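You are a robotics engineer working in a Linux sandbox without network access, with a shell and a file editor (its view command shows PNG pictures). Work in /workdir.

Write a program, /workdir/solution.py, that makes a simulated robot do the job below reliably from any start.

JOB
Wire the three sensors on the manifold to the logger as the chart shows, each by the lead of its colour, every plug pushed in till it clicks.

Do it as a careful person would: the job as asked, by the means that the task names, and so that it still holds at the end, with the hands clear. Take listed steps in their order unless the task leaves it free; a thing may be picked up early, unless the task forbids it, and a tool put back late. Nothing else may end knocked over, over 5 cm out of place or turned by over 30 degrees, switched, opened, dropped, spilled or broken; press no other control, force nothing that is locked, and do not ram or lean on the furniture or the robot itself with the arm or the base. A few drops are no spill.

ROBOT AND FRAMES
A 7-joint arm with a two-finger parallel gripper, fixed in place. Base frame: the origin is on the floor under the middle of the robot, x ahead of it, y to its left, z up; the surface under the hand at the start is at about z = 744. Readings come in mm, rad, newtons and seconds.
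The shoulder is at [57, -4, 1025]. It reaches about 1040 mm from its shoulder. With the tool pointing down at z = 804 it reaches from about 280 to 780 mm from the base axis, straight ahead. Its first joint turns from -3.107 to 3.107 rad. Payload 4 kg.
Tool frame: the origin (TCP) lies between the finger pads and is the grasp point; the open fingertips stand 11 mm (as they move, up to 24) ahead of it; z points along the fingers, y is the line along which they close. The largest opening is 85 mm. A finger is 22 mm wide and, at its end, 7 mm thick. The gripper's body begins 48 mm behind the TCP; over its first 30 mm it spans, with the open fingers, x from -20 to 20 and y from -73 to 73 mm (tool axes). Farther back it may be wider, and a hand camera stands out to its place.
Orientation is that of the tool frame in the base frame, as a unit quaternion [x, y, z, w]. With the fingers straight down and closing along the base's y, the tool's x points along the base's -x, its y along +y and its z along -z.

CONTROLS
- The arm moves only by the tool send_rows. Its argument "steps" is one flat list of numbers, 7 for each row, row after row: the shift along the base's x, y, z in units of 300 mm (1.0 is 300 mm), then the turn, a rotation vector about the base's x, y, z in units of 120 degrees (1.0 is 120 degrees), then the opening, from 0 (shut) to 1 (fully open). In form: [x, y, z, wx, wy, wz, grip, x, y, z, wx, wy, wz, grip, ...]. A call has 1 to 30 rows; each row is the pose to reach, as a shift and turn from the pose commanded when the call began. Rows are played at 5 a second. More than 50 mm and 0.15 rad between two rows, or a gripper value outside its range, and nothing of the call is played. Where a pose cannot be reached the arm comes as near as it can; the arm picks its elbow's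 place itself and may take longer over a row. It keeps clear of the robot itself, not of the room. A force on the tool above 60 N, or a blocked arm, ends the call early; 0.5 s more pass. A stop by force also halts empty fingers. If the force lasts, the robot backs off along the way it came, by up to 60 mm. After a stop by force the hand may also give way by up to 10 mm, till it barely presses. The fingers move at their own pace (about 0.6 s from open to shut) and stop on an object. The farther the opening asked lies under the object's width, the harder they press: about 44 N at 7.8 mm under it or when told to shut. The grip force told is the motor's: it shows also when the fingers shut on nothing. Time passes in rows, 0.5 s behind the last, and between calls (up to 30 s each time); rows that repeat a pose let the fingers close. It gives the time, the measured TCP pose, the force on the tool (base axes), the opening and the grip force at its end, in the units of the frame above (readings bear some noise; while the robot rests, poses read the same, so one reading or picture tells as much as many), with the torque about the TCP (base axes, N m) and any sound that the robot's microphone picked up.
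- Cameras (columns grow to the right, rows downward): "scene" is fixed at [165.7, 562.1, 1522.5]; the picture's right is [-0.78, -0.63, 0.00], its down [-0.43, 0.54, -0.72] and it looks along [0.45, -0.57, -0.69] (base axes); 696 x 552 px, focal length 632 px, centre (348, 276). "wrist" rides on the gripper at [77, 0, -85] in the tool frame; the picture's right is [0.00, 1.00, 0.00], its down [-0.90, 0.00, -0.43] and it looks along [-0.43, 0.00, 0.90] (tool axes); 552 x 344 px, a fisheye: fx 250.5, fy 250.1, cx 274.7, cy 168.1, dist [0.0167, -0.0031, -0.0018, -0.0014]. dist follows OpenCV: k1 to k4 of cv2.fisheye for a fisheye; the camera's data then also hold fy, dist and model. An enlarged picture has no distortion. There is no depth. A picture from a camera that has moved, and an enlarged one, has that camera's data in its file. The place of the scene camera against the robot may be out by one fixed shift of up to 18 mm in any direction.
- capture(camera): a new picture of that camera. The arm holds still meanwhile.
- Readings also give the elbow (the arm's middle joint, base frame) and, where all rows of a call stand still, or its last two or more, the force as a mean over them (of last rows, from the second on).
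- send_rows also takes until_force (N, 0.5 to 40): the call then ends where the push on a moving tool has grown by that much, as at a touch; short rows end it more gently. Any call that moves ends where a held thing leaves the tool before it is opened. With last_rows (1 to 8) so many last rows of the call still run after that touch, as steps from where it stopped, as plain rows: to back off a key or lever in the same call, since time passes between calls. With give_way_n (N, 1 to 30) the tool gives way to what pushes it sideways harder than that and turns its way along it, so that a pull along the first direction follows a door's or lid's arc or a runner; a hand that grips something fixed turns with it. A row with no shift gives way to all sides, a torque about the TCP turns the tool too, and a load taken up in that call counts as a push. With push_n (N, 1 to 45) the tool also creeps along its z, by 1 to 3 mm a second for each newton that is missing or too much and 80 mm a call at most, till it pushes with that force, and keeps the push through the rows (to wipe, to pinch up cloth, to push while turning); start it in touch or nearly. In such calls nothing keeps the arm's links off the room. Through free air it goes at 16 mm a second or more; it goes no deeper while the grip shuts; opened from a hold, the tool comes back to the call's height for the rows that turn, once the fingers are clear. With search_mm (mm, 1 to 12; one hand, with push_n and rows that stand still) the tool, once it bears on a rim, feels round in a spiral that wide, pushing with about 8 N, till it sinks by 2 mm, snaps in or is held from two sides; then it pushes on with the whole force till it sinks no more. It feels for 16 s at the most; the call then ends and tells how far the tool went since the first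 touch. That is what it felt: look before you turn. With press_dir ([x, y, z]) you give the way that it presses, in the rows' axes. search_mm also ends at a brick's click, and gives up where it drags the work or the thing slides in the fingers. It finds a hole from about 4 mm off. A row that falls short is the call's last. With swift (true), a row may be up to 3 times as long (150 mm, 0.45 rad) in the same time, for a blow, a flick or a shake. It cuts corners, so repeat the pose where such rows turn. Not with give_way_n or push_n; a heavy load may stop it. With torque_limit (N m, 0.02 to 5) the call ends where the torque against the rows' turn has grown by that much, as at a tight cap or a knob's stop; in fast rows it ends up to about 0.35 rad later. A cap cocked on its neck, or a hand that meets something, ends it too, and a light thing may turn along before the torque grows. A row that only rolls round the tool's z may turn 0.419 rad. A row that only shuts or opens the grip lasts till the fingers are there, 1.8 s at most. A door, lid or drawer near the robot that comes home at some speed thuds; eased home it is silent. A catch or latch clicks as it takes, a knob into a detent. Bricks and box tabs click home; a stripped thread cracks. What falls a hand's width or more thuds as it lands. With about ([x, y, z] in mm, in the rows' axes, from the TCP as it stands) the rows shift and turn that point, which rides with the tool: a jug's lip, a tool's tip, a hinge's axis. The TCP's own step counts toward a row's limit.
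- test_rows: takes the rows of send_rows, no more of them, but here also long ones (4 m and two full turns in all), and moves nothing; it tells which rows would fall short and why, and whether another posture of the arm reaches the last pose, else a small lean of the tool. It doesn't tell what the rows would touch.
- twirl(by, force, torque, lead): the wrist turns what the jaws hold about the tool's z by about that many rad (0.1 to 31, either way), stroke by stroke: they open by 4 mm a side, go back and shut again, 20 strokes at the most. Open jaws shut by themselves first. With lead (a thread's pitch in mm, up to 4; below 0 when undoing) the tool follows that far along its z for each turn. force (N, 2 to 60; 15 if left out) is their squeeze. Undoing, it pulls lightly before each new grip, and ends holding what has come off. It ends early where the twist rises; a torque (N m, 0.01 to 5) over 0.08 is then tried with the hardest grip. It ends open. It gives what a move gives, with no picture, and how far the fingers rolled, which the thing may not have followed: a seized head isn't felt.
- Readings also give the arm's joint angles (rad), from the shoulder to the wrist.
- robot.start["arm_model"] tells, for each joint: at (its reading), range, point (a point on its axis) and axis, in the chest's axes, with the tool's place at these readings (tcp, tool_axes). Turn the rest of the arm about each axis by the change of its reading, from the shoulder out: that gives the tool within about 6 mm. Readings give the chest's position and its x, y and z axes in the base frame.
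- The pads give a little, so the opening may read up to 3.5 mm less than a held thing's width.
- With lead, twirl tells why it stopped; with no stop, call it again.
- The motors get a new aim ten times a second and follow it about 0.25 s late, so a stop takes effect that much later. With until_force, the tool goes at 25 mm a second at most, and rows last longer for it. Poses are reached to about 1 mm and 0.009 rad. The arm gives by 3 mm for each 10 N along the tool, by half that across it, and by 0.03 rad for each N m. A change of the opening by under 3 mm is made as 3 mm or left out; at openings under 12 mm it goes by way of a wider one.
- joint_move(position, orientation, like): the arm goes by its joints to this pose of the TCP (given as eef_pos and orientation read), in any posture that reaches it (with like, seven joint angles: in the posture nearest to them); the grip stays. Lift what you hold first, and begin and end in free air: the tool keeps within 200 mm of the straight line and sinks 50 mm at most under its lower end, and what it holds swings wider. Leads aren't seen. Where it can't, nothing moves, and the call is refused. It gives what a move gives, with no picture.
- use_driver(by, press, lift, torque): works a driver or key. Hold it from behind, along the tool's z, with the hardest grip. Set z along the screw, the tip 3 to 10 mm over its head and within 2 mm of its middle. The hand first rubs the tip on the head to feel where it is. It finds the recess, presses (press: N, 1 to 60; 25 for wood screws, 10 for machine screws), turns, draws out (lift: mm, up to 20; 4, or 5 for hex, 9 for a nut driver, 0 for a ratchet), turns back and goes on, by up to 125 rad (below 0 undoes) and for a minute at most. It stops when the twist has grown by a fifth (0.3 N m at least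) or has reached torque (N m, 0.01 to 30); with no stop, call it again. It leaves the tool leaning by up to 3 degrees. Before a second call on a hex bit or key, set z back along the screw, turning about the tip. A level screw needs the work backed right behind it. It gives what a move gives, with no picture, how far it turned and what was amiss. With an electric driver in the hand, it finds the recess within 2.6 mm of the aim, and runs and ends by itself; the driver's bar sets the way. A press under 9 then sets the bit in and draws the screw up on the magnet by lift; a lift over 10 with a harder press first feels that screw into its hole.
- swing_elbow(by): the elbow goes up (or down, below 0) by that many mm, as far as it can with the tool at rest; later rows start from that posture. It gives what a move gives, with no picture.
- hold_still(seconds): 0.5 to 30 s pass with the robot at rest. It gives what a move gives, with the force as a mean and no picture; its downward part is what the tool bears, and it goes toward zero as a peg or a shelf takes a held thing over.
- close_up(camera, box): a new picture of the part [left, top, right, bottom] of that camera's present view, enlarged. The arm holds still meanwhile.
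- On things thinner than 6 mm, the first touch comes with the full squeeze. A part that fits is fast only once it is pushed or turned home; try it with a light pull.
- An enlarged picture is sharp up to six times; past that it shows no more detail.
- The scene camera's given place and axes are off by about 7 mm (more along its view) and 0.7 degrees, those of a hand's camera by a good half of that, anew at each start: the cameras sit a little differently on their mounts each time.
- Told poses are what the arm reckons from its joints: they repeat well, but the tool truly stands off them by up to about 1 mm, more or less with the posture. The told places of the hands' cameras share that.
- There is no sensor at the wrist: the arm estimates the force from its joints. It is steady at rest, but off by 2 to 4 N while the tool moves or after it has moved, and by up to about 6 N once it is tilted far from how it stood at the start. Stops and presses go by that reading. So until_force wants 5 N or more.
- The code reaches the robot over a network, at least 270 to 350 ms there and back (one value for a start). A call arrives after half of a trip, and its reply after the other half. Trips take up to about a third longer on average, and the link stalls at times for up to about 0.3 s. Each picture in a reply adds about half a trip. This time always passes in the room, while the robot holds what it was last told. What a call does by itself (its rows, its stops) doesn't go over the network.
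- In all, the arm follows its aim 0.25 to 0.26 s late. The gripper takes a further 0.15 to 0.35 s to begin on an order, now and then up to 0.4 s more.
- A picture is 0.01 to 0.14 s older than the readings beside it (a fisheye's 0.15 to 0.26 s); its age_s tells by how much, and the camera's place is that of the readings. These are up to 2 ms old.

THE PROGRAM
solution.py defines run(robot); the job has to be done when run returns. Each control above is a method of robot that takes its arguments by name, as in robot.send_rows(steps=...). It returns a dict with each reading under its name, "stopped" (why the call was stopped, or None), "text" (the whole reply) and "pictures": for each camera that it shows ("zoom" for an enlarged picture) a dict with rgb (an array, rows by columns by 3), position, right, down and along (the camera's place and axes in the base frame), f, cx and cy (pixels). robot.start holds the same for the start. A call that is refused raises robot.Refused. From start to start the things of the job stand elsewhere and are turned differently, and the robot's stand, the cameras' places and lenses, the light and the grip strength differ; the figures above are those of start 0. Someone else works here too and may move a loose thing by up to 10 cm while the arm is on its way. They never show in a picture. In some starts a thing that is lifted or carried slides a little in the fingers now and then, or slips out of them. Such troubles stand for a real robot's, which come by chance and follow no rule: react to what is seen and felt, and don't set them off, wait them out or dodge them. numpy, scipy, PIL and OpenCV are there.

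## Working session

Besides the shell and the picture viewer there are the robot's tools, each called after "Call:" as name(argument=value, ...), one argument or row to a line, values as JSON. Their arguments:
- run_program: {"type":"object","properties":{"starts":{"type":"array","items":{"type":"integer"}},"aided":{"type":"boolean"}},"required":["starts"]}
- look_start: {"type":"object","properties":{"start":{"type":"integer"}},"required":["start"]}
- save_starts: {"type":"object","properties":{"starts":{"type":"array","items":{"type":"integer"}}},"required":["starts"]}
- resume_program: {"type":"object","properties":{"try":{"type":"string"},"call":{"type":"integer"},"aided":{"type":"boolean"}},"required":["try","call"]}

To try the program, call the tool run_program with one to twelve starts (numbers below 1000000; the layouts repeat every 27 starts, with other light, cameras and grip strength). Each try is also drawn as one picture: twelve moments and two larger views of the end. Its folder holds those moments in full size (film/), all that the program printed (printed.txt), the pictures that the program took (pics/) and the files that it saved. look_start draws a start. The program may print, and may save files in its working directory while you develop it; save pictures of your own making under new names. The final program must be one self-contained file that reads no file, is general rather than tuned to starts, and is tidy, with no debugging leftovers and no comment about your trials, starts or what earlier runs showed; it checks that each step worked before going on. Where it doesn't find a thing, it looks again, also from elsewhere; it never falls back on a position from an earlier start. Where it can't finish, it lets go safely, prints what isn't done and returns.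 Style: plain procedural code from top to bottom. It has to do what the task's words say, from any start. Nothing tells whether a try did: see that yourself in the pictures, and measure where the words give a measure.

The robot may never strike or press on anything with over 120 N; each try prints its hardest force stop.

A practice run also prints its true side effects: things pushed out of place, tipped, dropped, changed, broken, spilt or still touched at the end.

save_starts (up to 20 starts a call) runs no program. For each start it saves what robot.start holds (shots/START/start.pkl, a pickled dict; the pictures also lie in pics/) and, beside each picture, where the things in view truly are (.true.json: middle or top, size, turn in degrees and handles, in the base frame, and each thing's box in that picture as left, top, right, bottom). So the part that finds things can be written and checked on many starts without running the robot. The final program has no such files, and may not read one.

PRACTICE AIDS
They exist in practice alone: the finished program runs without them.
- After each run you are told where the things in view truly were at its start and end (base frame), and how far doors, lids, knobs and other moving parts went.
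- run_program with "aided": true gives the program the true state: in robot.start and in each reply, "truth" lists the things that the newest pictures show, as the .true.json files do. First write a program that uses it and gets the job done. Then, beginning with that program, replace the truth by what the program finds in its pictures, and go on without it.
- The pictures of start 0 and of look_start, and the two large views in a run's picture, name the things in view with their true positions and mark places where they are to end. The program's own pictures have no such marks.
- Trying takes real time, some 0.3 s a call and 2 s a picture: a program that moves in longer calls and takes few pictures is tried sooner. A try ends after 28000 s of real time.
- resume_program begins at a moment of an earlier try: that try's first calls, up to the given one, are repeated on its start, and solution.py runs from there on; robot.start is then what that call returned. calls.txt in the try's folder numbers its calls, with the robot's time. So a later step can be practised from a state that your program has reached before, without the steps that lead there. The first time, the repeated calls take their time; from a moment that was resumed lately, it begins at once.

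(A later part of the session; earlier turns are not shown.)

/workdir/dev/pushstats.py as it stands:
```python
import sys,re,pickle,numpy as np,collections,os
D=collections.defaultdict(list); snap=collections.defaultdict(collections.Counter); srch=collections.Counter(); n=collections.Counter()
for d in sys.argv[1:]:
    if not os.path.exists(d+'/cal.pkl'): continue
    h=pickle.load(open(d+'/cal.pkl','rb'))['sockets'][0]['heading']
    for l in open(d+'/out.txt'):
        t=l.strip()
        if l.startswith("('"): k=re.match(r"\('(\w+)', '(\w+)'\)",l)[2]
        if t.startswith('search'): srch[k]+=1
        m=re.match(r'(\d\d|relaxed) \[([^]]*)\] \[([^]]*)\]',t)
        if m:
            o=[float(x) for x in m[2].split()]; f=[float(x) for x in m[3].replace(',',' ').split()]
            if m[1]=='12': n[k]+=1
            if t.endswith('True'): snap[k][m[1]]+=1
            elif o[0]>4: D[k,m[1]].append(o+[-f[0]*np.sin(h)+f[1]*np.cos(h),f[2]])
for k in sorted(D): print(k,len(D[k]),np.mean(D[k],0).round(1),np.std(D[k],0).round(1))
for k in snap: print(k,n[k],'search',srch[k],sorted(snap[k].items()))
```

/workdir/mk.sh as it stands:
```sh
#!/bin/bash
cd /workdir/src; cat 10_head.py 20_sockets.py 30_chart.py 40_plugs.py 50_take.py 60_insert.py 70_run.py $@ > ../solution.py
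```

```bash
cd /workdir && cat src/30_chart.py src/40_plugs.py
```

```text
# ---------------------------------------------------------------- chart and labels

def glyphs(ink):
    """The characters in an upright patch of ink, from left to right, each scaled to a square."""
    count, labels, stats, _ = cv2.connectedComponentsWithStats(ink.astype(np.uint8))
    height, width = ink.shape
    inner = [k for k in range(1, count) if stats[k, 0] > 0 and stats[k, 1] > 0
             and stats[k, 0] + stats[k, 2] < width and stats[k, 1] + stats[k, 3] < height]
    tallest = max((stats[k, 3] for k in inner), default=0)
    found = []
    for k in sorted(inner, key=lambda k: stats[k, 0]):
        x, y, w, h = stats[k, :4]
        if h > 0.7 * tallest and h > 0.25 * height:
            square = cv2.resize((labels[y:y + h, x:x + w] == k).astype(np.float32), (24, 24),
                                interpolation=cv2.INTER_AREA)
            square = cv2.GaussianBlur(square, (0, 0), 0.8).ravel()
            found.append(unit(square - square.mean() + 1e-6))
    return found


def read_label(socket):
    """The last character of a socket's label in each view that shows it whole: dark under a
    sensor's socket, light over the logger's."""
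    found = []
    for view in socket["views"]:
        if socket["kind"] == "flat":
            middle = socket["at"] - UP * 22 - ahead(socket["heading"]) * 3
            patch = face_patch(view, middle, socket["heading"], 17, 12)
            paper = cv2.morphologyEx(patch, cv2.MORPH_CLOSE, np.ones((31, 31), np.uint8))
            characters, wanted = glyphs(patch < 0.6 * paper), 2
        else:
            patch = face_patch(view, socket["at"] + UP * 25, socket["heading"], 15, 14)
            paper = cv2.morphologyEx(patch, cv2.MORPH_CLOSE, np.ones((61, 61), np.uint8))
            characters, wanted = glyphs(patch > 0.6 * paper), 1
        if len(characters) == wanted:
            found.append(characters[-1])
    return found


def read_chart(picture):
    """For each colour, the characters on the dark plates at the two ends of its line."""
    upright = {**picture, "rgb": np.ascontiguousarray(picture["rgb"][::-1, ::-1])}
    if picture["down"][2] < 0:
        upright = picture
    image = grey(upright)
    paper = cv2.morphologyEx(image, cv2.MORPH_CLOSE, np.ones((71, 71), np.uint8))
    chart = {}
    for colour, mask in colour_masks(upright).items():
        count, labels, stats, _ = cv2.connectedComponentsWithStats(mask)
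        for k in np.flatnonzero(stats[1:, 2] > 70) + 1:
            points = np.argwhere(labels == k)[:, ::-1].astype(float)
            middle = points.mean(0)
            _, spread, (way, _) = np.linalg.svd(points - middle, full_matrices=False)
            way = way * np.sign(way[0])
            length = spread[0] * np.sqrt(12 / len(points))
            if spread[1] > 0.1 * spread[0] or way[0] < 0.8:
                continue
            ends = {}
            for side in (-1, 1):
                grid = plane_grid(middle + side * way * 0.7 * length, way, np.array([-way[1], way[0]]),
                                  0.25 * length, 0.17 * length, length / 400)
                characters = glyphs(sample(image, grid, 255) > 0.6 * sample(paper, grid, 255))
                if len(characters) in (1, 2):
                    ends["flat" if len(characters) == 2 else "round"] = characters[-1]
            if len(ends) == 2:
                chart[colour] = ends
    return chart


def match_labels(chart, sockets):
    """The socket of each plug, by matching the chart's characters with the sockets' labels.
    One label of a row may be hidden: its socket is then the one that is left."""
    wiring = {}
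    for kind in PLUGS:
        row = [socket for socket in sockets if socket["kind"] == kind]
        likeness = np.array([[max((chart[colour][kind] @ glyph for glyph in label), default=0.0)
                              for colour in COLOURS] for label in map(read_label, row)])
        legible = likeness.max(1) > 0.65
        scores = sorted((sum(likeness[k, c] for c, k in enumerate(order) if legible[k]), order)
                        for order in permutations(range(3)))
        if legible.sum() < 2 or scores[-1][0] - scores[-2][0] < 0.15:
            return None
        wiring.update({(colour, kind): row[k] for colour, k in zip(COLOURS, scores[-1][1])})
    return wiring


def find_wiring(arm, sockets, heading):
    """Read the chart that stands behind the sockets, from one viewpoint after another."""
    places = np.array([socket["at"] for socket in sockets])
    middle = (places[0] + places[-1]) / 2 + ahead(heading) * 200 + UP * 200
    chart = {}
    for aside, raised, turn in ((0, 0, 0), (0, 60, 0), (120, 30, 0), (-120, 30, 0), (0, 0, 0.3), (0, 0, -0.3)):
        target = middle + left(heading) * aside + UP * raised
        aim_camera(arm, target, heading + turn, 0.95, 500, tilt=0.22)
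        chart.update(read_chart(zoom(arm, target, 270)))
        wiring = match_labels(chart, sockets) if len(chart) == len(COLOURS) else None
        if wiring:
            return wiring
    return None


# ---------------------------------------------------------------- plugs

def part_points(sections):
    angles = np.radians(np.arange(7.5, 360, 15))
    cos, sin = np.cos(angles), np.sin(angles)
    return np.concatenate([np.c_[np.full(len(angles), x), np.sign(cos) * (w - r) + r * cos,
                                 np.sign(sin) * (h - r) + r * sin] for x, w, h, r in sections])


def on_plug(plug, points):
    """Where points of the plug's model lie in the base frame."""
    return plug["at"] + np.asarray(points, float) @ plug["rot"].as_matrix().T * plug["size"]


def plug_heading(plug):
    return heading_of(plug["rot"].apply([1, 0, 0]))


def outline(picture, plug):
    """Points of the model that lie on its outline in a picture, with their outward normals."""
    hulls, points, normals, owners = [], [], [], []
    for number, sections in enumerate(PLUGS[plug["kind"]]["parts"]):
        corners = part_points(sections)
        pixels = project(picture, on_plug(plug, corners)).astype(np.float32)
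        order = cv2.convexHull(pixels, clockwise=False, returnPoints=False).ravel()
        hulls.append(pixels[order])
        order = np.r_[order, order[0]]
        sides = np.diff(pixels[order], axis=0)
        walked = np.r_[0, np.cumsum(np.linalg.norm(sides, axis=1))]
        stops = np.arange(0, walked[-1], max(1.5, 0.6 * pixels_per_mm(picture, plug["at"])))
        side = sides[np.searchsorted(walked, stops, "right") - 1]
        points.append(np.stack([np.interp(stops, walked, corners[order, k]) for k in range(3)], 1))
        normals.append(np.c_[side[:, 1], -side[:, 0]] / np.linalg.norm(side, axis=1, keepdims=True))
        owners += [number] * len(stops)
    points, normals = np.concatenate(points), np.concatenate(normals)
    pixels = project(picture, on_plug(plug, points))
    margin = 0.3 * pixels_per_mm(picture, plug["at"])
    free = [all(number == owner or cv2.pointPolygonTest(hull, pixel.tolist(), True) < -margin
                for number, hull in enumerate(hulls)) for pixel, owner in zip(pixels, owners)]
    return points[free], normals[free]


def nearest_edges(image, pixels, normals, reach, scale):
    """How far along each normal the lead's colour falls off most steeply, and how steeply."""
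    offsets = np.arange(-reach * scale - 1, reach * scale + 1.1, 0.5)
    profiles = sample(image, pixels[:, None] + offsets[None, :, None] * normals[:, None], np.nan)
    fall = np.nan_to_num(profiles[:, :-2] - profiles[:, 2:])
    best = np.clip(fall.argmax(1), 1, fall.shape[1] - 2)
    before, peak, after = (fall[np.arange(len(best)), best + k] for k in (-1, 0, 1))
    between = np.clip(0.5 * (after - before) / np.maximum(2 * peak - before - after, 1e-6), -1, 1)
    return (offsets[best + 1] + 0.5 * between) / scale, peak


def shifted(plug, change):
    """The plug moved along and turned about its own axes, and changed in size."""
    return {**plug, "at": plug["at"] + plug["rot"].apply(change[:3]),
            "rot": plug["rot"] * Rotation.from_rotvec(change[3:6]), "size": plug["size"] + change[6]}


def fit_plug(pictures, guess, leeway, reaches=(5, 3, 2, 1.2, 0.8, 0.8)):
    """Fit the model's outline to the plug's edges. Leeway tells how far the guess may be off:
    along x, y and z, about them, and in size. "fit" is the least share of edges that agree."""
    mix = np.array(COLOURS[guess["colour"]]["mix"], np.float32)
    images = [cv2.GaussianBlur(p["rgb"].astype(np.float32) @ mix, (0, 0), 1.2) for p in pictures]
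    change, leeway = np.zeros(7), np.asarray(leeway, float)
    for reach in reaches:
        plug = shifted(guess, change)
        matrix, misses, shares = [np.diag(1 / leeway)], [-change / leeway], []
        for picture, image in zip(pictures, images):
            points, normals = outline(picture, plug)
            scale = pixels_per_mm(picture, plug["at"])
            pixels = project(picture, on_plug(plug, points))
            miss, strength = nearest_edges(image, pixels, normals, max(reach, 2.5 / scale), scale)
            sharp = strength > max(0.2 * np.percentile(strength, 80), 2.0)
            moved = [project(picture, on_plug(shifted(guess, change + 1e-3 * e), points)) for e in np.eye(7)]
            slopes = np.stack([((m - pixels) * normals).sum(1) / (1e-3 * scale) for m in moved], 1)
            weight = sharp / np.sqrt(1 + (miss / (0.3 * reach)) ** 2) / 0.6
            matrix.append(slopes * weight[:, None])
            misses.append(miss * weight)
            shares.append(np.mean(sharp & (np.abs(miss) < 0.4 + 1 / scale)))
        change = change + np.linalg.lstsq(np.concatenate(matrix), np.concatenate(misses), rcond=None)[0]
    return {**shifted(guess, change), "fit": min(shares)}


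def silhouette(picture, plug, parts):
    mask = np.zeros(picture["rgb"].shape[:2], np.uint8)
    for sections in parts:
        pixels = np.clip(project(picture, on_plug(plug, part_points(sections))), -2000, 2000)
        cv2.fillConvexPoly(mask, cv2.convexHull((pixels * 8).astype(np.int32)), 1, shift=3)
    return mask


def lying_plug(picture, mask, colour, place, bench):
    """The kind and pose of a plug on the bench that best cover a thick spot of a colour mask."""
    stub = [(-36.0, 1.5, 1.5, 1.5), (-26.0, 2.0, 2.0, 2.0)]
    u, v = project(picture, place)
    near = cv2.circle(np.zeros_like(mask), (int(u), int(v)), int(32 * pixels_per_mm(picture, place)), 1, -1) & mask
    best, most = None, 0.0
    for kind, shape in PLUGS.items():
        level = UP * (bench + shape["height"] / 2)
        middle = onto_plane(picture, (u, v), level)
        for heading in np.radians(np.arange(0, 360, 15)):
            for along in (0, -4):
                plug = {"colour": colour, "kind": kind, "size": 1.03, "at": middle + ahead(heading) * along,
                        "rot": Rotation.from_euler("z", heading)}
                drawn = silhouette(picture, plug, shape["parts"] + [stub])
                overlap = np.count_nonzero(drawn & mask) / np.count_nonzero(drawn | near)
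                if overlap > most:
                    best, most = plug, overlap
    if most < 0.5:
        return None
    plug = fit_plug([picture], best, (6, 6, 1.5, 0.02, 0.04, 0.3, 0.03))
    return plug if plug["fit"] > 0.55 else None


def plugs_in(picture, bench):
    """All plugs that lie on the bench in a picture."""
    height, width = picture["rgb"].shape[:2]
    masks = colour_masks(picture)
    coloured = np.any(list(masks.values()), 0).astype(np.uint8)
    middle = onto_plane(picture, (width / 2, height / 2), UP * (bench + 10))
    grid = plane_grid(middle, ahead(0), left(0), 320, 320, 1.0)
    pixels = project(picture, grid)
    found = []
    for colour in COLOURS:
        above = sample(masks[colour], pixels)
        bridged = cv2.morphologyEx(above, cv2.MORPH_CLOSE, np.ones((9, 9), np.uint8))
        above |= bridged & cv2.dilate(sample(coloured, pixels), np.ones((3, 3), np.uint8))
        thickness = cv2.distanceTransform(above, cv2.DIST_L2, 5)
        count, labels, stats, _ = cv2.connectedComponentsWithStats((thickness > 5.5).astype(np.uint8))
        for k in range(1, count):
            if 12 < stats[k, 4] < 1500 and stats[k, 2:4].max() < 60:
                place = np.average(grid[labels == k], 0, thickness[labels == k] - 5)
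                plug = lying_plug(picture, masks[colour], colour, place, bench)
                if plug:
                    found.append({**plug, "picture": picture})
    return found


def before_faces(place, sockets):
    """How far a place lies in front of the face of the nearest socket."""
    socket = min(sockets, key=lambda s: np.linalg.norm(s["at"] - place))
    return (socket["at"] - place) @ ahead(socket["heading"])


def survey(arm, middle, heading, lean, sockets):
    """Look down on the bench round a place on it, and return the best sight of each plug."""
    aim_camera(arm, middle, heading, lean, 470, tilt=0.17)
    plugs = {}
    for aside in (0, 245, -245):
        for plug in plugs_in(zoom(arm, middle + left(heading) * aside, 185), middle[2]):
            name = (plug["colour"], plug["kind"])
            if sockets and gap_to(plug["at"][None], fixtures(sockets)) < 4:
                continue
            if name not in plugs or plug["fit"] > plugs[name]["fit"]:
                plugs[name] = plug
    return plugs


def find_plugs(arm, middle, heading, names, sockets=()):
    """Look for the named plugs from one viewpoint after another, till all of them are seen."""
    plugs = {}
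    for swing, forward, turn, lean in BENCH_VIEWS:
        place = Rotation.from_euler("z", swing).apply(middle + ahead(heading) * forward)
        seen = survey(arm, place, heading + swing + turn, lean, sockets)
        plugs = {**{name: seen[name] for name in names if name in seen}, **plugs}
        if len(plugs) == len(names):
            break
        dbg("  missing", [n for n in names if n not in plugs])
    return plugs


def middle_of_leads(scene):
    """Roughly where the leads lie: the thin coloured things that the scene camera sees in reach."""
    headings, reaches = [], []
    for mask in colour_masks(scene).values():
        count, labels = cv2.connectedComponents(mask)
        thickness = cv2.distanceTransform(mask, cv2.DIST_L2, 3)
        places = []
        for k in range(1, count):
            pixels = np.argwhere(labels == k)[:, ::-1]
            if len(pixels) < 40 or (camera_rays(scene, pixels) @ camera_axes(scene)[2]).max() > -0.05:
                continue
            points = onto_plane(scene, pixels, UP * (BENCH_GUESS + 10))
            radius = thickness[labels == k].max() / pixels_per_mm(scene, points.mean(0))
            if radius < 22 and 250 < np.median(np.hypot(points[:, 0], points[:, 1])) < 760:
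                places.extend(points)
        if places:
            places = np.array(places)
            headings.append(np.percentile(np.arctan2(places[:, 1], places[:, 0]), [4, 96]).mean())
            reaches.append(np.median(np.hypot(places[:, 0], places[:, 1])))
    if not headings:
        return None
    return ahead(np.median(headings)) * np.clip(np.median(reaches), 480, 600) + UP * BENCH_GUESS
```

```bash
cd /workdir && cat src/50_take.py src/60_insert.py
```

```text
# ---------------------------------------------------------------- taking a plug

def box(middle, heading, half_sizes):
    return {"middle": middle, "axes": Rotation.from_euler("z", heading).as_matrix(), "half": np.array(half_sizes)}


def fixtures(sockets):
    """Boxes round the logger, and round the manifold and its hoses."""
    boxes = []
    for kind, steps in (("round", [(-2, 50)]), ("flat", [(-2, 17), (40, 105)])):
        first, middle, last = (socket for socket in sockets if socket["kind"] == kind)
        heading, width = middle["heading"], 0.85 * np.linalg.norm(first["at"] - last["at"])
        boxes += [box(middle["at"] + ahead(heading) * (behind + 200), heading, (200, width, top))
                  for behind, top in steps]
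    return boxes


def obstacles(sockets):
    """Boxes round the fixtures and round the plugs that are in."""
    return fixtures(sockets) + [box(socket["at"] - ahead(socket["heading"]) * 22, socket["heading"], (22, 15, 12))
                                for socket in sockets if socket["filled"]]


def gap_to(points, boxes):
    return min((np.abs((points - b["middle"]) @ b["axes"]) - b["half"]).max(1).min() for b in boxes)


def hand_points(opening):
    """Points on the outside of the fingers, their links and the camera, in the tool frame."""
    profile = ((11, opening / 2 + 7, FINGERTIP), (11, opening / 2 + 9, 5), (12, opening / 2 + 12, -14),
               (18, opening / 2 + 28, -30), (20, 62, -50), (20, 68, -78))
    return np.array([(x * front, y * side, z) for x, y, z in profile for front in (-1, 1) for side in (-1, 0, 1)]
                    + [(x, y, -70) for x in (70, 105) for y in (-28, 0, 28)])


def clutter_round(plug):
    """Spots a millimetre apart that leads and other plugs cover round a plug, apart from its own cord."""
    picture, heading = plug["picture"], plug_heading(plug)
    cord = [(-58.0, 8.0, 8.0, 8.0), (-25.0, 3.5, 3.5, 3.5)]
    own = silhouette(picture, {**plug, "size": plug["size"] * 1.08}, PLUGS[plug["kind"]]["parts"] + [cord])
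    others = np.any(list(colour_masks(picture).values()), 0) & (cv2.dilate(own, np.ones((3, 3), np.uint8)) == 0)
    grid = plane_grid(plug["at"] - UP * 5, ahead(heading), left(heading), 65, 50, 1.0)
    return grid[sample(others.astype(np.float32), project(picture, grid)) > 0.5]


def plan_grip(plug, sockets, by_tail=False):
    """The grip that best keeps the hand off leads and fixtures, and in reach. Its cost is 0 at best.
    A hand that is turned against the plug turns the plug as it shuts."""
    shape, size, spots, boxes = PLUGS[plug["kind"]], plug["size"], clutter_round(plug), obstacles(sockets)
    heading, bench_heading = plug_heading(plug), sockets[0]["heading"]
    width, holds = shape["width"] * size, shape["hold"] * size + np.array([0, -3, 2])
    if by_tail:
        width, holds = 10.0, np.array([-25, -32, -40]) * size
        heading += np.pi * (np.cos(heading - bench_heading) < 0)
    grips = []
    for turn, hold, play, lean in product((0, 0.2, -0.2, 0.4, -0.4, 0.6, -0.6), holds, (14, 8), shape["leans"]):
        opening = width / np.cos(turn) + 24 * abs(np.tan(turn)) + play
        point = plug["at"] + plug["rot"].apply([hold, 0, 0])
        along, across = (np.abs((spots - point) @ way(heading + turn)) for way in (ahead, left))
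        covered = np.count_nonzero((along < 13) & (across < opening / 2 + 8))
        over_bench = 5.0 if covered > 15 else 1.5
        sunk = (shape["height"] * size / 2 - over_bench - 11 * np.sin(lean)) / np.cos(lean)
        rot = tool_rotation(heading + turn, lean)
        pos = point - rot.apply([0, 0, FINGERTIP - sunk])
        gap = gap_to(pos + rot.apply(hand_points(opening)), boxes)
        cost = (covered / 20 + 15 * abs(turn) + 0.3 * abs(hold - holds[0]) + 0.1 * (14 - play)
                + 4 * abs(lean - shape["leans"][0]) + 1.5 * max(0.0, shape["sunk"] - sunk)
                + 2 * max(0.0, 5 - gap) + 30 * (gap < 0) + out_of_reach(pos, rot)
                + 30 * (np.cos(heading + turn - bench_heading) < 0))
        grips.append({"pos": pos, "rot": rot, "heading": heading + turn, "opening": opening, "cost": cost})
        dbg(end=grips[-1].update(covered=covered, turn=turn, lean=lean, hold=hold, gap=gap) or '')
    return min(grips, key=lambda grip: grip["cost"])


def in_tool(arm, plug):
    back = arm["rot"].inv()
    return {**plug, "at": back.apply(plug["at"] - arm["pos"]), "rot": back * plug["rot"]}


def in_base(arm, held):
    return {**held, "at": arm["pos"] + arm["rot"].apply(held["at"]), "rot": arm["rot"] * held["rot"]}


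def measure_plug(arm, plug, sockets):
    """Look at a plug from above and then from over the grip. None if it isn't where it was."""
    aim_camera(arm, plug["at"], heading_of(unit(plug["at"] * [1, 1, 0]) + ahead(sockets[0]["heading"])),
               0.08, 290, tilt=0.02)
    above = zoom(arm, plug["at"], 65)
    plug = fit_plug([above], {**plug, "picture": above}, (6, 6, 1.5, 0.02, 0.04, 0.3, 0.03))
    dbg("  above [0]", round(plug["fit"], 2))
    if plug["fit"] < 0.45:
        return None
    grip = plan_grip(plug, sockets)
    move(arm, grip["pos"] + UP * 90, grip["rot"])
    plug = fit_plug([above, zoom(arm, plug["at"], 40)], plug, (3, 3, 3, 0.04, 0.08, 0.1, 0.03))
    dbg("  both", plug["at"].round(1), plug["rot"].as_euler("ZYX", degrees=True).round(1), round(plug["size"], 3), round(plug["fit"], 2))
    return plug if plug["fit"] > 0.45 else None


def close_in(arm, grip):
    """Lower the open hand into a grip and shut it there. False if it met something on the way."""
    dbg("  grip", {k: round(float(v), 2) for k, v in grip.items() if k not in ("pos", "rot")})
    arm["grip"] = grip["opening"] / FULL_OPENING
    move(arm, grip["pos"] + UP * 40, grip["rot"], step=20)
    if move(arm, grip["pos"], grip["rot"], step=5, until_force=7)["stopped"]:
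        move(arm, arm["pos"] + UP * 0.7)
    dbg("  down", (arm["pos"] - grip["pos"]).round(1))
    if np.linalg.norm(arm["pos"] - grip["pos"]) > 4.5:
        return False
    set_opening(arm, 0)
    return True


def let_go(arm):
    """Open the fingers a little and raise the hand clear. A cord that has caught on a finger is
    slackened and twisted off."""
    if arm["grip"] == 0:
        set_opening(arm, arm["opening"] + 16)
    top, rot = arm["pos"] + UP * np.clip(CLEAR_HEIGHT - arm["pos"][2], 0, 140), arm["rot"]
    for force, turn in ((9, 0.6), (9, -0.6), (12, 1.1), (12, -1.1), (18, 0), (25, 0)):
        if arm["pos"][2] > top[2] - 10 or not move(arm, top, step=5, until_force=force)["stopped"]:
            return
        dbg("  snag", (arm["pos"] - top).round(), arm["force"])
        move(arm, arm["pos"] + unit(arm["force"] + [0, 0, -0.01]) * 8, step=8)
        if arm["pos"][2] > top[2] - 90:
            move(arm, arm["pos"], Rotation.from_euler("z", turn) * rot, until_force=force)


def holds(arm, plug):
    """Whether the fingers stand as far apart as the plug is wide."""
    return -4.0 < arm["opening"] - PLUGS[plug["kind"]]["width"] * plug["size"] < 2.0


def take_plug(arm, plug, sockets):
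    """Measure and grip a plug. Returns its pose in the tool frame, or None if it isn't well held."""
    plug = measure_plug(arm, plug, sockets)
    if plug is None:
        return None
    grip = plan_grip(plug, sockets)
    if not close_in(arm, grip):
        return None
    dbg("  shut", arm["opening"], round(PLUGS[plug["kind"]]["width"] * plug["size"], 1))
    if not holds(arm, plug):
        return None
    held = in_tool(arm, {**plug, "rot": Rotation.from_euler("z", grip["heading"])})
    guess = in_base(arm, {**held, "at": held["at"] * [1, 0, 1]})
    # One picture doesn't tell size from distance. The fingers gauge a flat plug; a round one
    # sinks into the pads, so it is taken to lie as high as it was measured.
    leeway = (4, 0.7, 0.3, 0.02, 0.03, 0.03, 0.02)
    if plug["kind"] == "flat":
        guess["size"], leeway = 1.01 * arm["opening"] / PLUGS["flat"]["width"], (4, 0.7, 1.0, 0.02, 0.05, 0.03, 0.004)
    seen = fit_plug([zoom(arm, guess["at"], 32)], guess, leeway)
    dbg("  held", guess["rot"].inv().apply(seen["at"] - guess["at"]).round(1), np.degrees((guess["rot"].inv() * seen["rot"]).as_rotvec()).round(1), round(seen["size"], 3), round(seen["fit"], 2))
    return in_tool(arm, seen) if seen["fit"] > 0.4 else None


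# ---------------------------------------------------------------- carrying and plugging in

def carry(arm, held, at, heading, **options):
    """Bring the held plug to a place, level and pointing along a heading. False if it was stopped."""
    rot = Rotation.from_euler("z", heading) * held["rot"].inv()
    return not move(arm, at - rot.apply(held["at"]), rot, **options)["stopped"]


def carry_over(arm, held, place, heading, sockets):
    """Lift the held plug over the leads and bring it above a place, clear of the fixtures.
    False if it slipped out or its cord caught on something."""
    plug, forward = in_base(arm, held), ahead(heading)
    limit = min(socket["at"] @ forward for socket in sockets) - 62
    start, end = (np.array([x, y, sockets[0]["at"][2] + 22]) for x, y, _ in (plug["at"], place))
    stops = [(start, plug_heading(plug))]
    stops += [(point - forward * max(0.0, point @ forward - limit), heading) for point in (start, end)]
    return all(carry(arm, held, *stop, step=20, until_force=15) and holds(arm, held) for stop in stops)


def lower_to_bench(arm, held, sockets):
    lying = sockets[0]["at"][2] - SOCKET_HEIGHT + PLUGS[held["kind"]]["height"] / 2
    if arm["opening"] > 8:
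        move(arm, arm["pos"] + UP * (lying + 1.5 - in_base(arm, held)["at"][2]), step=5, until_force=7)


def before(socket, plug, gap):
    """Where a plug's middle is when its tip stands a gap before a socket."""
    return socket["at"] - ahead(socket["heading"]) * (PLUGS[plug["kind"]]["tip"] * plug["size"] + gap)


def tip_offset(arm, held, socket):
    """Where the held plug's tip is against a socket's mouth: inward, to the left and up."""
    tip = on_plug(in_base(arm, held), [PLUGS[held["kind"]]["tip"], 0, 0])
    return Rotation.from_euler("z", -socket["heading"]).apply(tip - socket["at"])


def sight_held(arm, held):
    """See whether the plug has slid in the fingers. None if it can't be plugged in as it sits."""
    guess = in_base(arm, held)
    pictures = [zoom(arm, guess["at"], 32)]
    seen = fit_plug(pictures, guess, (4, 0.5, 0.2, 0.01, 0.01, 0.02, 0.002))
    if np.linalg.norm(seen["at"] - guess["at"]) > 1.2 or seen["fit"] < held["fit"] - 0.15:
        tries = [fit_plug(pictures, shifted(guess, np.array([0, 0, drop, 0, pitch, 0, 0])),
                          (4, 0.5, 3, 0.01, 0.2, 0.02, 0.002)) for drop in (0, -5) for pitch in (0, 0.25, -0.25)]
        seen = max(tries, key=lambda plug: plug["fit"])
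        dbg("  slid", guess["rot"].inv().apply(seen["at"] - guess["at"]).round(1), np.degrees((guess["rot"].inv() * seen["rot"]).as_rotvec()).round(1), round(seen["fit"], 2))
        if seen["fit"] < min(0.6, held["fit"] - 0.05):
            return None
    dbg("  sight", guess["rot"].inv().apply(seen["at"] - guess["at"]).round(1), np.degrees((guess["rot"].inv() * seen["rot"]).as_rotvec()).round(1), round(seen["fit"], 2))
    held = in_tool(arm, seen)
    axis = held["rot"].apply([1, 0, 0])
    room = PLUGS[held["kind"]]["shoulder"] * held["size"] - (FINGER_CORNER - held["at"]) @ axis
    dbg("  room", round(room, 1), round(axis[2], 2))
    return held if room > 2.0 and -0.1 < axis[2] < 0.62 else None


def push_straight(arm, forward, straight, force):
    """Push, while the hand gives way sideways and turns back straight so that the plug doesn't jam."""
    push = -arm["force"] @ forward
    relief = 0.25 * (arm["force"] + forward * push)
    if force <= HARDEST_PRESS:
        press(arm, forward, force, relief, np.clip((straight * arm["rot"].inv()).as_rotvec(), -0.03, 0.03))
    else:
        move(arm, arm["pos"] + relief + forward * min(1.2, 0.2 * (force - push)), straight)


def push_home(arm, held, socket, forces):
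    """Push a plug that has entered its socket, harder each time, till it snaps. Then ease off."""
    forward, opening, entry = ahead(socket["heading"]), arm["opening"], tip_offset(arm, held, socket)
    straight = Rotation.from_euler("z", socket["heading"]) * held["rot"].inv()
    for force in forces:
        drift = tip_offset(arm, held, socket) - entry
        if arm["snapped"] or drift[0] > 7 or np.linalg.norm(drift[1:]) > 4 or arm["opening"] < opening - 4:
            break
        push_straight(arm, forward, straight, force)
        dbg(" ", force, tip_offset(arm, held, socket).round(1), arm["force"], arm["snapped"])
    for force in (*np.arange(-arm["force"] @ forward - 13, 6, -13), 1):
        push_straight(arm, forward, straight, float(force))
    dbg("  relaxed", tip_offset(arm, held, socket).round(1), arm["force"], np.round(arm["joints"][4:], 1), arm["snapped"] and "+")


def enter_socket(arm, held, socket):
    """Bring the plug's tip against the socket and feel it in. True if it went in."""
    heading = socket["heading"]
    carry(arm, held, before(socket, held, 8), heading, step=10)
    carry(arm, held, before(socket, held, 5), heading)
    dbg("  near", tip_offset(arm, held, socket).round(1))
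    carry(arm, held, before(socket, held, -4), heading, step=1.5, until_force=6)
    dbg("  touch", tip_offset(arm, held, socket).round(1))
    if not holds(arm, held):
        return False
    press(arm, ahead(heading), 12)
    dbg("  12", tip_offset(arm, held, socket).round(1), arm["force"], arm["snapped"])
    depth = tip_offset(arm, held, socket)[0]
    if not arm["snapped"] and depth < 4.5:
        press(arm, ahead(heading), 14, search_mm=5)
        dbg("  search", tip_offset(arm, held, socket).round(1))
    if arm["snapped"] or tip_offset(arm, held, socket)[0] > min(3.0, depth + 3.5):
        return True
    press(arm, ahead(heading), 1)
    return False


def plug_in(arm, held, socket):
    """Line the held plug up with the socket ahead of it and push it in. True if it entered."""
    carry(arm, held, before(socket, held, 30), socket["heading"], step=15)
    share_wrist_load(arm)
    for _ in range(3):
        held = sight_held(arm, held) if holds(arm, held) else None
        if held is None:
            return False
        if enter_socket(arm, held, socket):
            push_home(arm, held, socket, PUSHES_BY_THE_SIDES)
            return True
        move(arm, arm["pos"] - ahead(socket["heading"]) * 35, step=8)
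    return False


def plug_in_socket(picture, name, socket):
    """The plug, if a picture shows it in its socket, with how far it stands out of home."""
    home = socket["at"] - ahead(socket["heading"]) * PLUGS[name[1]]["shoulder"] * socket["size"]
    guess = {"colour": name[0], "kind": name[1], "size": socket["size"], "at": home,
             "rot": Rotation.from_euler("z", socket["heading"]), "picture": picture}
    plug = fit_plug([picture], guess, (5, 1.0, 0.5, 0.02, 0.04, 0.04, 0.01))
    dbg("  check", name, guess["rot"].inv().apply(plug["at"] - home).round(1), round(plug["fit"], 2))
    return {**plug, "out": (home - plug["at"]) @ ahead(socket["heading"])} if plug["fit"] > 0.5 else None


def look_at_socket(arm, name, socket):
    aim_camera(arm, socket["at"], socket["heading"], 0.25, 270, tilt=0.1)
    return plug_in_socket(zoom(arm, socket["at"] - ahead(socket["heading"]) * 18, 42), name, socket)


def draw_out(arm, heading):
    """Pull lightly on the held tail, and lay the plug down if it comes. False if it is fast."""
    if move(arm, arm["pos"] - ahead(heading) * 15, step=2, until_force=10)["stopped"]:
        return False
    move(arm, arm["pos"] - ahead(heading) * 45, tool_rotation(heading, 0.4), step=10, until_force=15)
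    move(arm, arm["pos"] - UP * 12, step=4, until_force=7)
    return True


def push_from_behind(arm, plug, socket):
    """Shut the fingers on the tail of a plug that sits loose in its socket, and push on its back,
    where they can't slide. True if it is home; else it is drawn out for a new start."""
    rot = tool_rotation(socket["heading"], 0.8)
    pos = on_plug(plug, [PLUG_BACK - 2.5, 0, 0]) - rot.apply(FINGER_CORNER)
    arm["snapped"] = home = False
    move(arm, pos + UP * 90, rot)
    if close_in(arm, {"pos": pos, "rot": rot, "opening": 28.0}):
        held = in_tool(arm, {**plug, "rot": Rotation.from_euler("z", socket["heading"])})
        share_wrist_load(arm)
        push_home(arm, held, socket, PUSHES_FROM_BEHIND)
        home = arm["snapped"] or not draw_out(arm, socket["heading"])
    let_go(arm)
    return home


def connect(arm, plug, socket, sockets, spot):
    """Take a plug from the bench and plug it in; else lay it on a free spot. True if it snapped."""
    arm["snapped"] = False
    held = take_plug(arm, plug, sockets)
    if held is not None:
        free = carry_over(arm, held, before(socket, held, 30), socket["heading"], sockets)
        entered = free and plug_in(arm, held, socket)
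        if free and not entered and holds(arm, held):
            carry_over(arm, held, spot, socket["heading"], sockets)
        if not entered:
            lower_to_bench(arm, held, sockets)
    let_go(arm)
    return arm["snapped"]


def lay_aside(arm, plug, spot, sockets):
    held = take_plug(arm, plug, sockets)
    if held is not None:
        carry_over(arm, held, spot, sockets[0]["heading"], sockets)
        lower_to_bench(arm, held, sockets)
    let_go(arm)


def drag_clear(arm, plug, spot, sockets):
    """Take a plug that can't be gripped by its tail, and draw it toward a free spot."""
    grip, heading = plan_grip(plug, sockets, by_tail=True), sockets[0]["heading"]
    move(arm, grip["pos"] + UP * 130, grip["rot"])
    if close_in(arm, grip):
        back = -ahead(heading) * max(0.0, 85 - before_faces(plug["at"], sockets))
        onward = (spot - plug["at"] - back) * [1, 1, 0]
        turn = np.clip(heading_of(ahead(heading - plug_heading(plug))), -1.3, 1.3)
        dbg("  drag", arm["opening"], back.round(), onward.round(), round(turn, 2))
        move(arm, arm["pos"] + back + UP * 4, step=10, until_force=10)
        move(arm, arm["pos"] + onward * min(1.0, 45 / np.linalg.norm(onward)),
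             Rotation.from_euler("z", turn) * arm["rot"], step=10, until_force=10)
    let_go(arm)
```

```bash
cd /workdir && cat src/70_run.py src/99_log.py; cat dev/s.sh; ls; ls runs | tail -20
```

```text
# ---------------------------------------------------------------- the job

def find_rig(arm):
    """Find the leads, and from them the two rows of sockets behind them."""
    arm["mount_error"] = np.zeros(6)
    middle = middle_of_leads(arm["robot"].start["pictures"]["scene"])
    if middle is None:
        middle = ahead(heading_of(arm["pos"])) * 540 + UP * BENCH_GUESS
    free_the_wrist(arm, heading_of(middle))
    plugs = find_plugs(arm, middle, heading_of(middle), list(product(COLOURS, PLUGS)))
    if {kind for _, kind in plugs} != set(PLUGS):
        return None
    groups = {kind: np.mean([p["at"] for p in plugs.values() if p["kind"] == kind], 0) for kind in PLUGS}
    across = np.cross(groups["flat"] - groups["round"], UP)
    heading = heading_of(across * np.sign(across @ middle))
    place = groups["round"] * [1, 1, 0] + ahead(heading) * 105 + UP * (BENCH_GUESS + SOCKET_HEIGHT)
    logger, logger_sights = search_row(arm, "round", place, heading)
    if logger is None:
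        return None
    heading = row_heading(logger)
    place = logger[1] + left(heading) * ((groups["flat"] - logger[1]) @ left(heading))
    sensors, sensor_sights = search_row(arm, "flat", place, heading)
    if sensors is None:
        return None
    return measure_sockets(arm, {"round": logger, "flat": sensors}, logger_sights + sensor_sights)


def outward_of(socket, sockets):
    """The way along a socket's row that leads away from the other row."""
    across = left(socket["heading"])
    return across * np.sign(sum((socket["at"] - s["at"]) @ across for s in sockets if s["kind"] != socket["kind"]))


def free_spot(socket, aside, others):
    """A place on the bench before a socket, shifted aside, and clear of other plugs."""
    spots = [socket["at"] + aside - ahead(socket["heading"]) * out for out in (85, 70, 105, 130)]
    return max(spots, key=lambda spot: min([65, *(np.linalg.norm((spot - p["at"])[:2]) for p in others)]))


def choose_plug(plugs, wiring, sockets, tries):
    """The plug to take next, and how far outward of which socket to lay it if it is only in the way.
    The leads lie one round the other. They are wired from the innermost on, and outer plugs are
    first laid farther out, so that no cord is drawn over a plug that has yet to be taken."""
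    places = {name: plugs.get(name, socket)["at"] for name, socket in wiring.items()}
    span = {colour: np.linalg.norm(places[colour, "flat"] - places[colour, "round"]) for colour in COLOURS}
    name, *others = sorted(plugs, key=lambda name: (tries[name] // 5, span[name[0]]))
    socket, depth = wiring[name], max(140.0, before_faces(places[name], sockets) + 70)
    outward, aside = outward_of(socket, sockets), 0.0
    for other in others:
        if (other[1] == name[1] and tries[other] < 3 and before_faces(places[other], sockets) < depth
                and -110 < (places[other] - socket["at"]) @ outward < aside + 42):
            name, aside = other, aside + 68
    return name, socket, outward * aside


def wire_up(arm, wiring, sockets):
    """Plug in the loose plugs one by one, looking at the bench anew for each."""
    heading = sockets[0]["heading"]
    middle = np.mean([socket["at"] for socket in sockets], 0) - ahead(heading) * 125 - UP * SOCKET_HEIGHT
    tries = dict.fromkeys(wiring, 0)
    while names := [name for name, socket in wiring.items() if not socket["filled"] and tries[name] < 9]:
        plugs = find_plugs(arm, middle, heading, names, sockets)
        if not plugs:
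            return
        name, socket, aside = choose_plug(plugs, wiring, sockets, tries)
        plug = plugs.pop(name)
        dbg(name, plug["at"].round(), aside.round(), tries[name])
        spot = free_spot(socket, aside, plugs.values())
        if plan_grip(plug, sockets)["cost"] > HARD_GRIP or tries[name] in (4, 7):
            drag_clear(arm, plug, spot, sockets)
        elif socket is not wiring[name]:
            dbg("  drag aside")
            lay_aside(arm, plug, spot, sockets)
        else:
            socket["size"] = plug["size"]
            socket["filled"] = connect(arm, plug, socket, sockets, spot)
            if not socket["filled"] and (loose := look_at_socket(arm, name, socket)):
                socket["filled"] = push_from_behind(arm, loose, socket)
        tries[name] += 1


def check_wiring(arm, wiring, sockets):
    """See that each plug still sits home in its socket, and push home what has come loose."""
    for name, socket in sorted(wiring.items(), key=lambda item: heading_of(item[1]["at"])):
        plug = look_at_socket(arm, name, socket)
        if plug is None:
            socket["filled"] = False
        elif plug["out"] > 2.7 or not socket["filled"]:
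            socket["filled"] = push_from_behind(arm, plug, socket)


def do_job(arm):
    """Returns what isn't done."""
    sockets = find_rig(arm) or find_rig(arm)
    if sockets is None:
        return ["the leads and sockets were not found, so nothing is wired"]
    dbg(*(f"{s['kind']} {s['at'].round(1)} {np.degrees(s['heading']):.1f} {len(s['views'])}" for s in sockets), sep="\n")
    dbg(end=save_cal(arm, sockets))
    wiring = find_wiring(arm, sockets, sockets[0]["heading"])
    if wiring is None:
        return ["the chart and the labels could not be read, so nothing is wired"]
    for _ in range(3):
        wire_up(arm, wiring, sockets)
        check_wiring(arm, wiring, sockets)
        if all(socket["filled"] for socket in sockets):
            break
    return [f"the {colour} lead's {kind} plug is not in" for (colour, kind), socket in wiring.items()
            if not socket["filled"]]


def run(robot):
    arm = new_arm(robot)
    try:
        undone = do_job(arm)
    except robot.Refused as refusal:
        undone = [f"the wiring was broken off, as a call was refused: {refusal}"]
    let_go(arm)
    print("Not done: " + "; ".join(undone) if undone else "Done: all six plugs snapped in and sit as the chart shows.")


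_run = run
def run(robot):
    log = open("log.txt", "w")
    class Logged:
        Refused = robot.Refused
        start = robot.start
        def __getattr__(self, name):
            def call(**kw):
                o = getattr(robot, name)(**kw)
                if "eef_pos" in o:
                    extra = [l for l in o["text"].split("\n") if not l.startswith(("time_s", "eef_pos", "orient", "force:", "moment", "opening", "finger_force", "joint", "elbow", "chest", "mean f"))]
                    print(name, o["time_s"], {k: v for k, v in kw.items() if k in ("until_force", "push_n", "search_mm")}, o["eef_pos"], "F", o["force"], "op", o["opening"], "q", np.round(o["joint angles"], 1).tolist(), "sw %.2f" % (np.sin(o["joint angles"][1]) * np.sin(o["joint angles"][2])), "el %d" % o["elbow"][2], extra, file=log, flush=True)
                    for e in extra:
                        if not e.startswith(("heard: snap", "stops so far")) and "as much as was asked" not in e: print("  !!", o["time_s"], e[:110])
                return o
            return call
    import sys, traceback
    out, sys.stdout = sys.stdout, open("out.txt", "w", buffering=1)
    try:
        _run(Logged())
    except Exception:
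        print(traceback.format_exc()[-300:].replace("\n", " "))
    sys.stdout = out
    print(open("out.txt").read().strip().split("\n")[-1][-200:])


_fit = fit_plug
_fits = []
def fit_plug(pictures, guess, leeway, **kw):
    import sys, pickle
    out = _fit(pictures, guess, leeway, **kw)
    who = sys._getframe(1).f_code.co_name
    if who != "lying_plug":
        strip = lambda p: {k: v for k, v in p.items() if k not in ("picture", "rgb")}
        _fits.append({"who": who, "pictures": [strip(p) for p in pictures], "sums": [int(p["rgb"].sum()) for p in pictures], "guess": strip(guess), "out": strip(out), "leeway": leeway})
        pickle.dump(_fits, open("fits.pkl", "wb"))
    return out


dbg = print
def save_cal(arm, sockets):
    import pickle
    pickle.dump({'sockets':[{k:v for k,v in s.items() if k!='views'} for s in sockets],'mount':arm['mount_error']},open('cal.pkl','wb'))
    return ""
#!/bin/bash
python /workdir/dev/sumry.py "$@" | grep -v "^Done\|^sockets" | sed -E 's/ re>[0-9]*//; s/ w-[01]\.[0-9]//; s/ ck..[-+][01]\.[0-9]\/\.[89][0-9]?//g' | awk '/^==/{printf "\n%s ",$2; next} {printf "| %s ",$0}' | sed -E 's/\| ..: 12>-?[0-9]+( se>[0-9]+)?( (19|25)>[0-9]+)*\* /./g'; echo
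python /workdir/dev/pushstats.py "$@" | tail -2
dev
mk.sh
pics
runs
shots
solution.py
src
start0
018_start5
018_start9
019_start13
020_start13
021_start13
022_start13
023_start108
023_start109
023_start110
023_start111
023_start115
023_start120
023_start122
023_start127
023_start13
023_start133
023_start134
023_start4
024_start111
025_start134
```

```bash
cd /workdir && ./mk.sh 99_log.py && python -c "import ast;ast.parse(open('solution.py').read())" && df -h . | tail -1
```

```text
/dev/vda        252G  2.9G   79G   4% /
```

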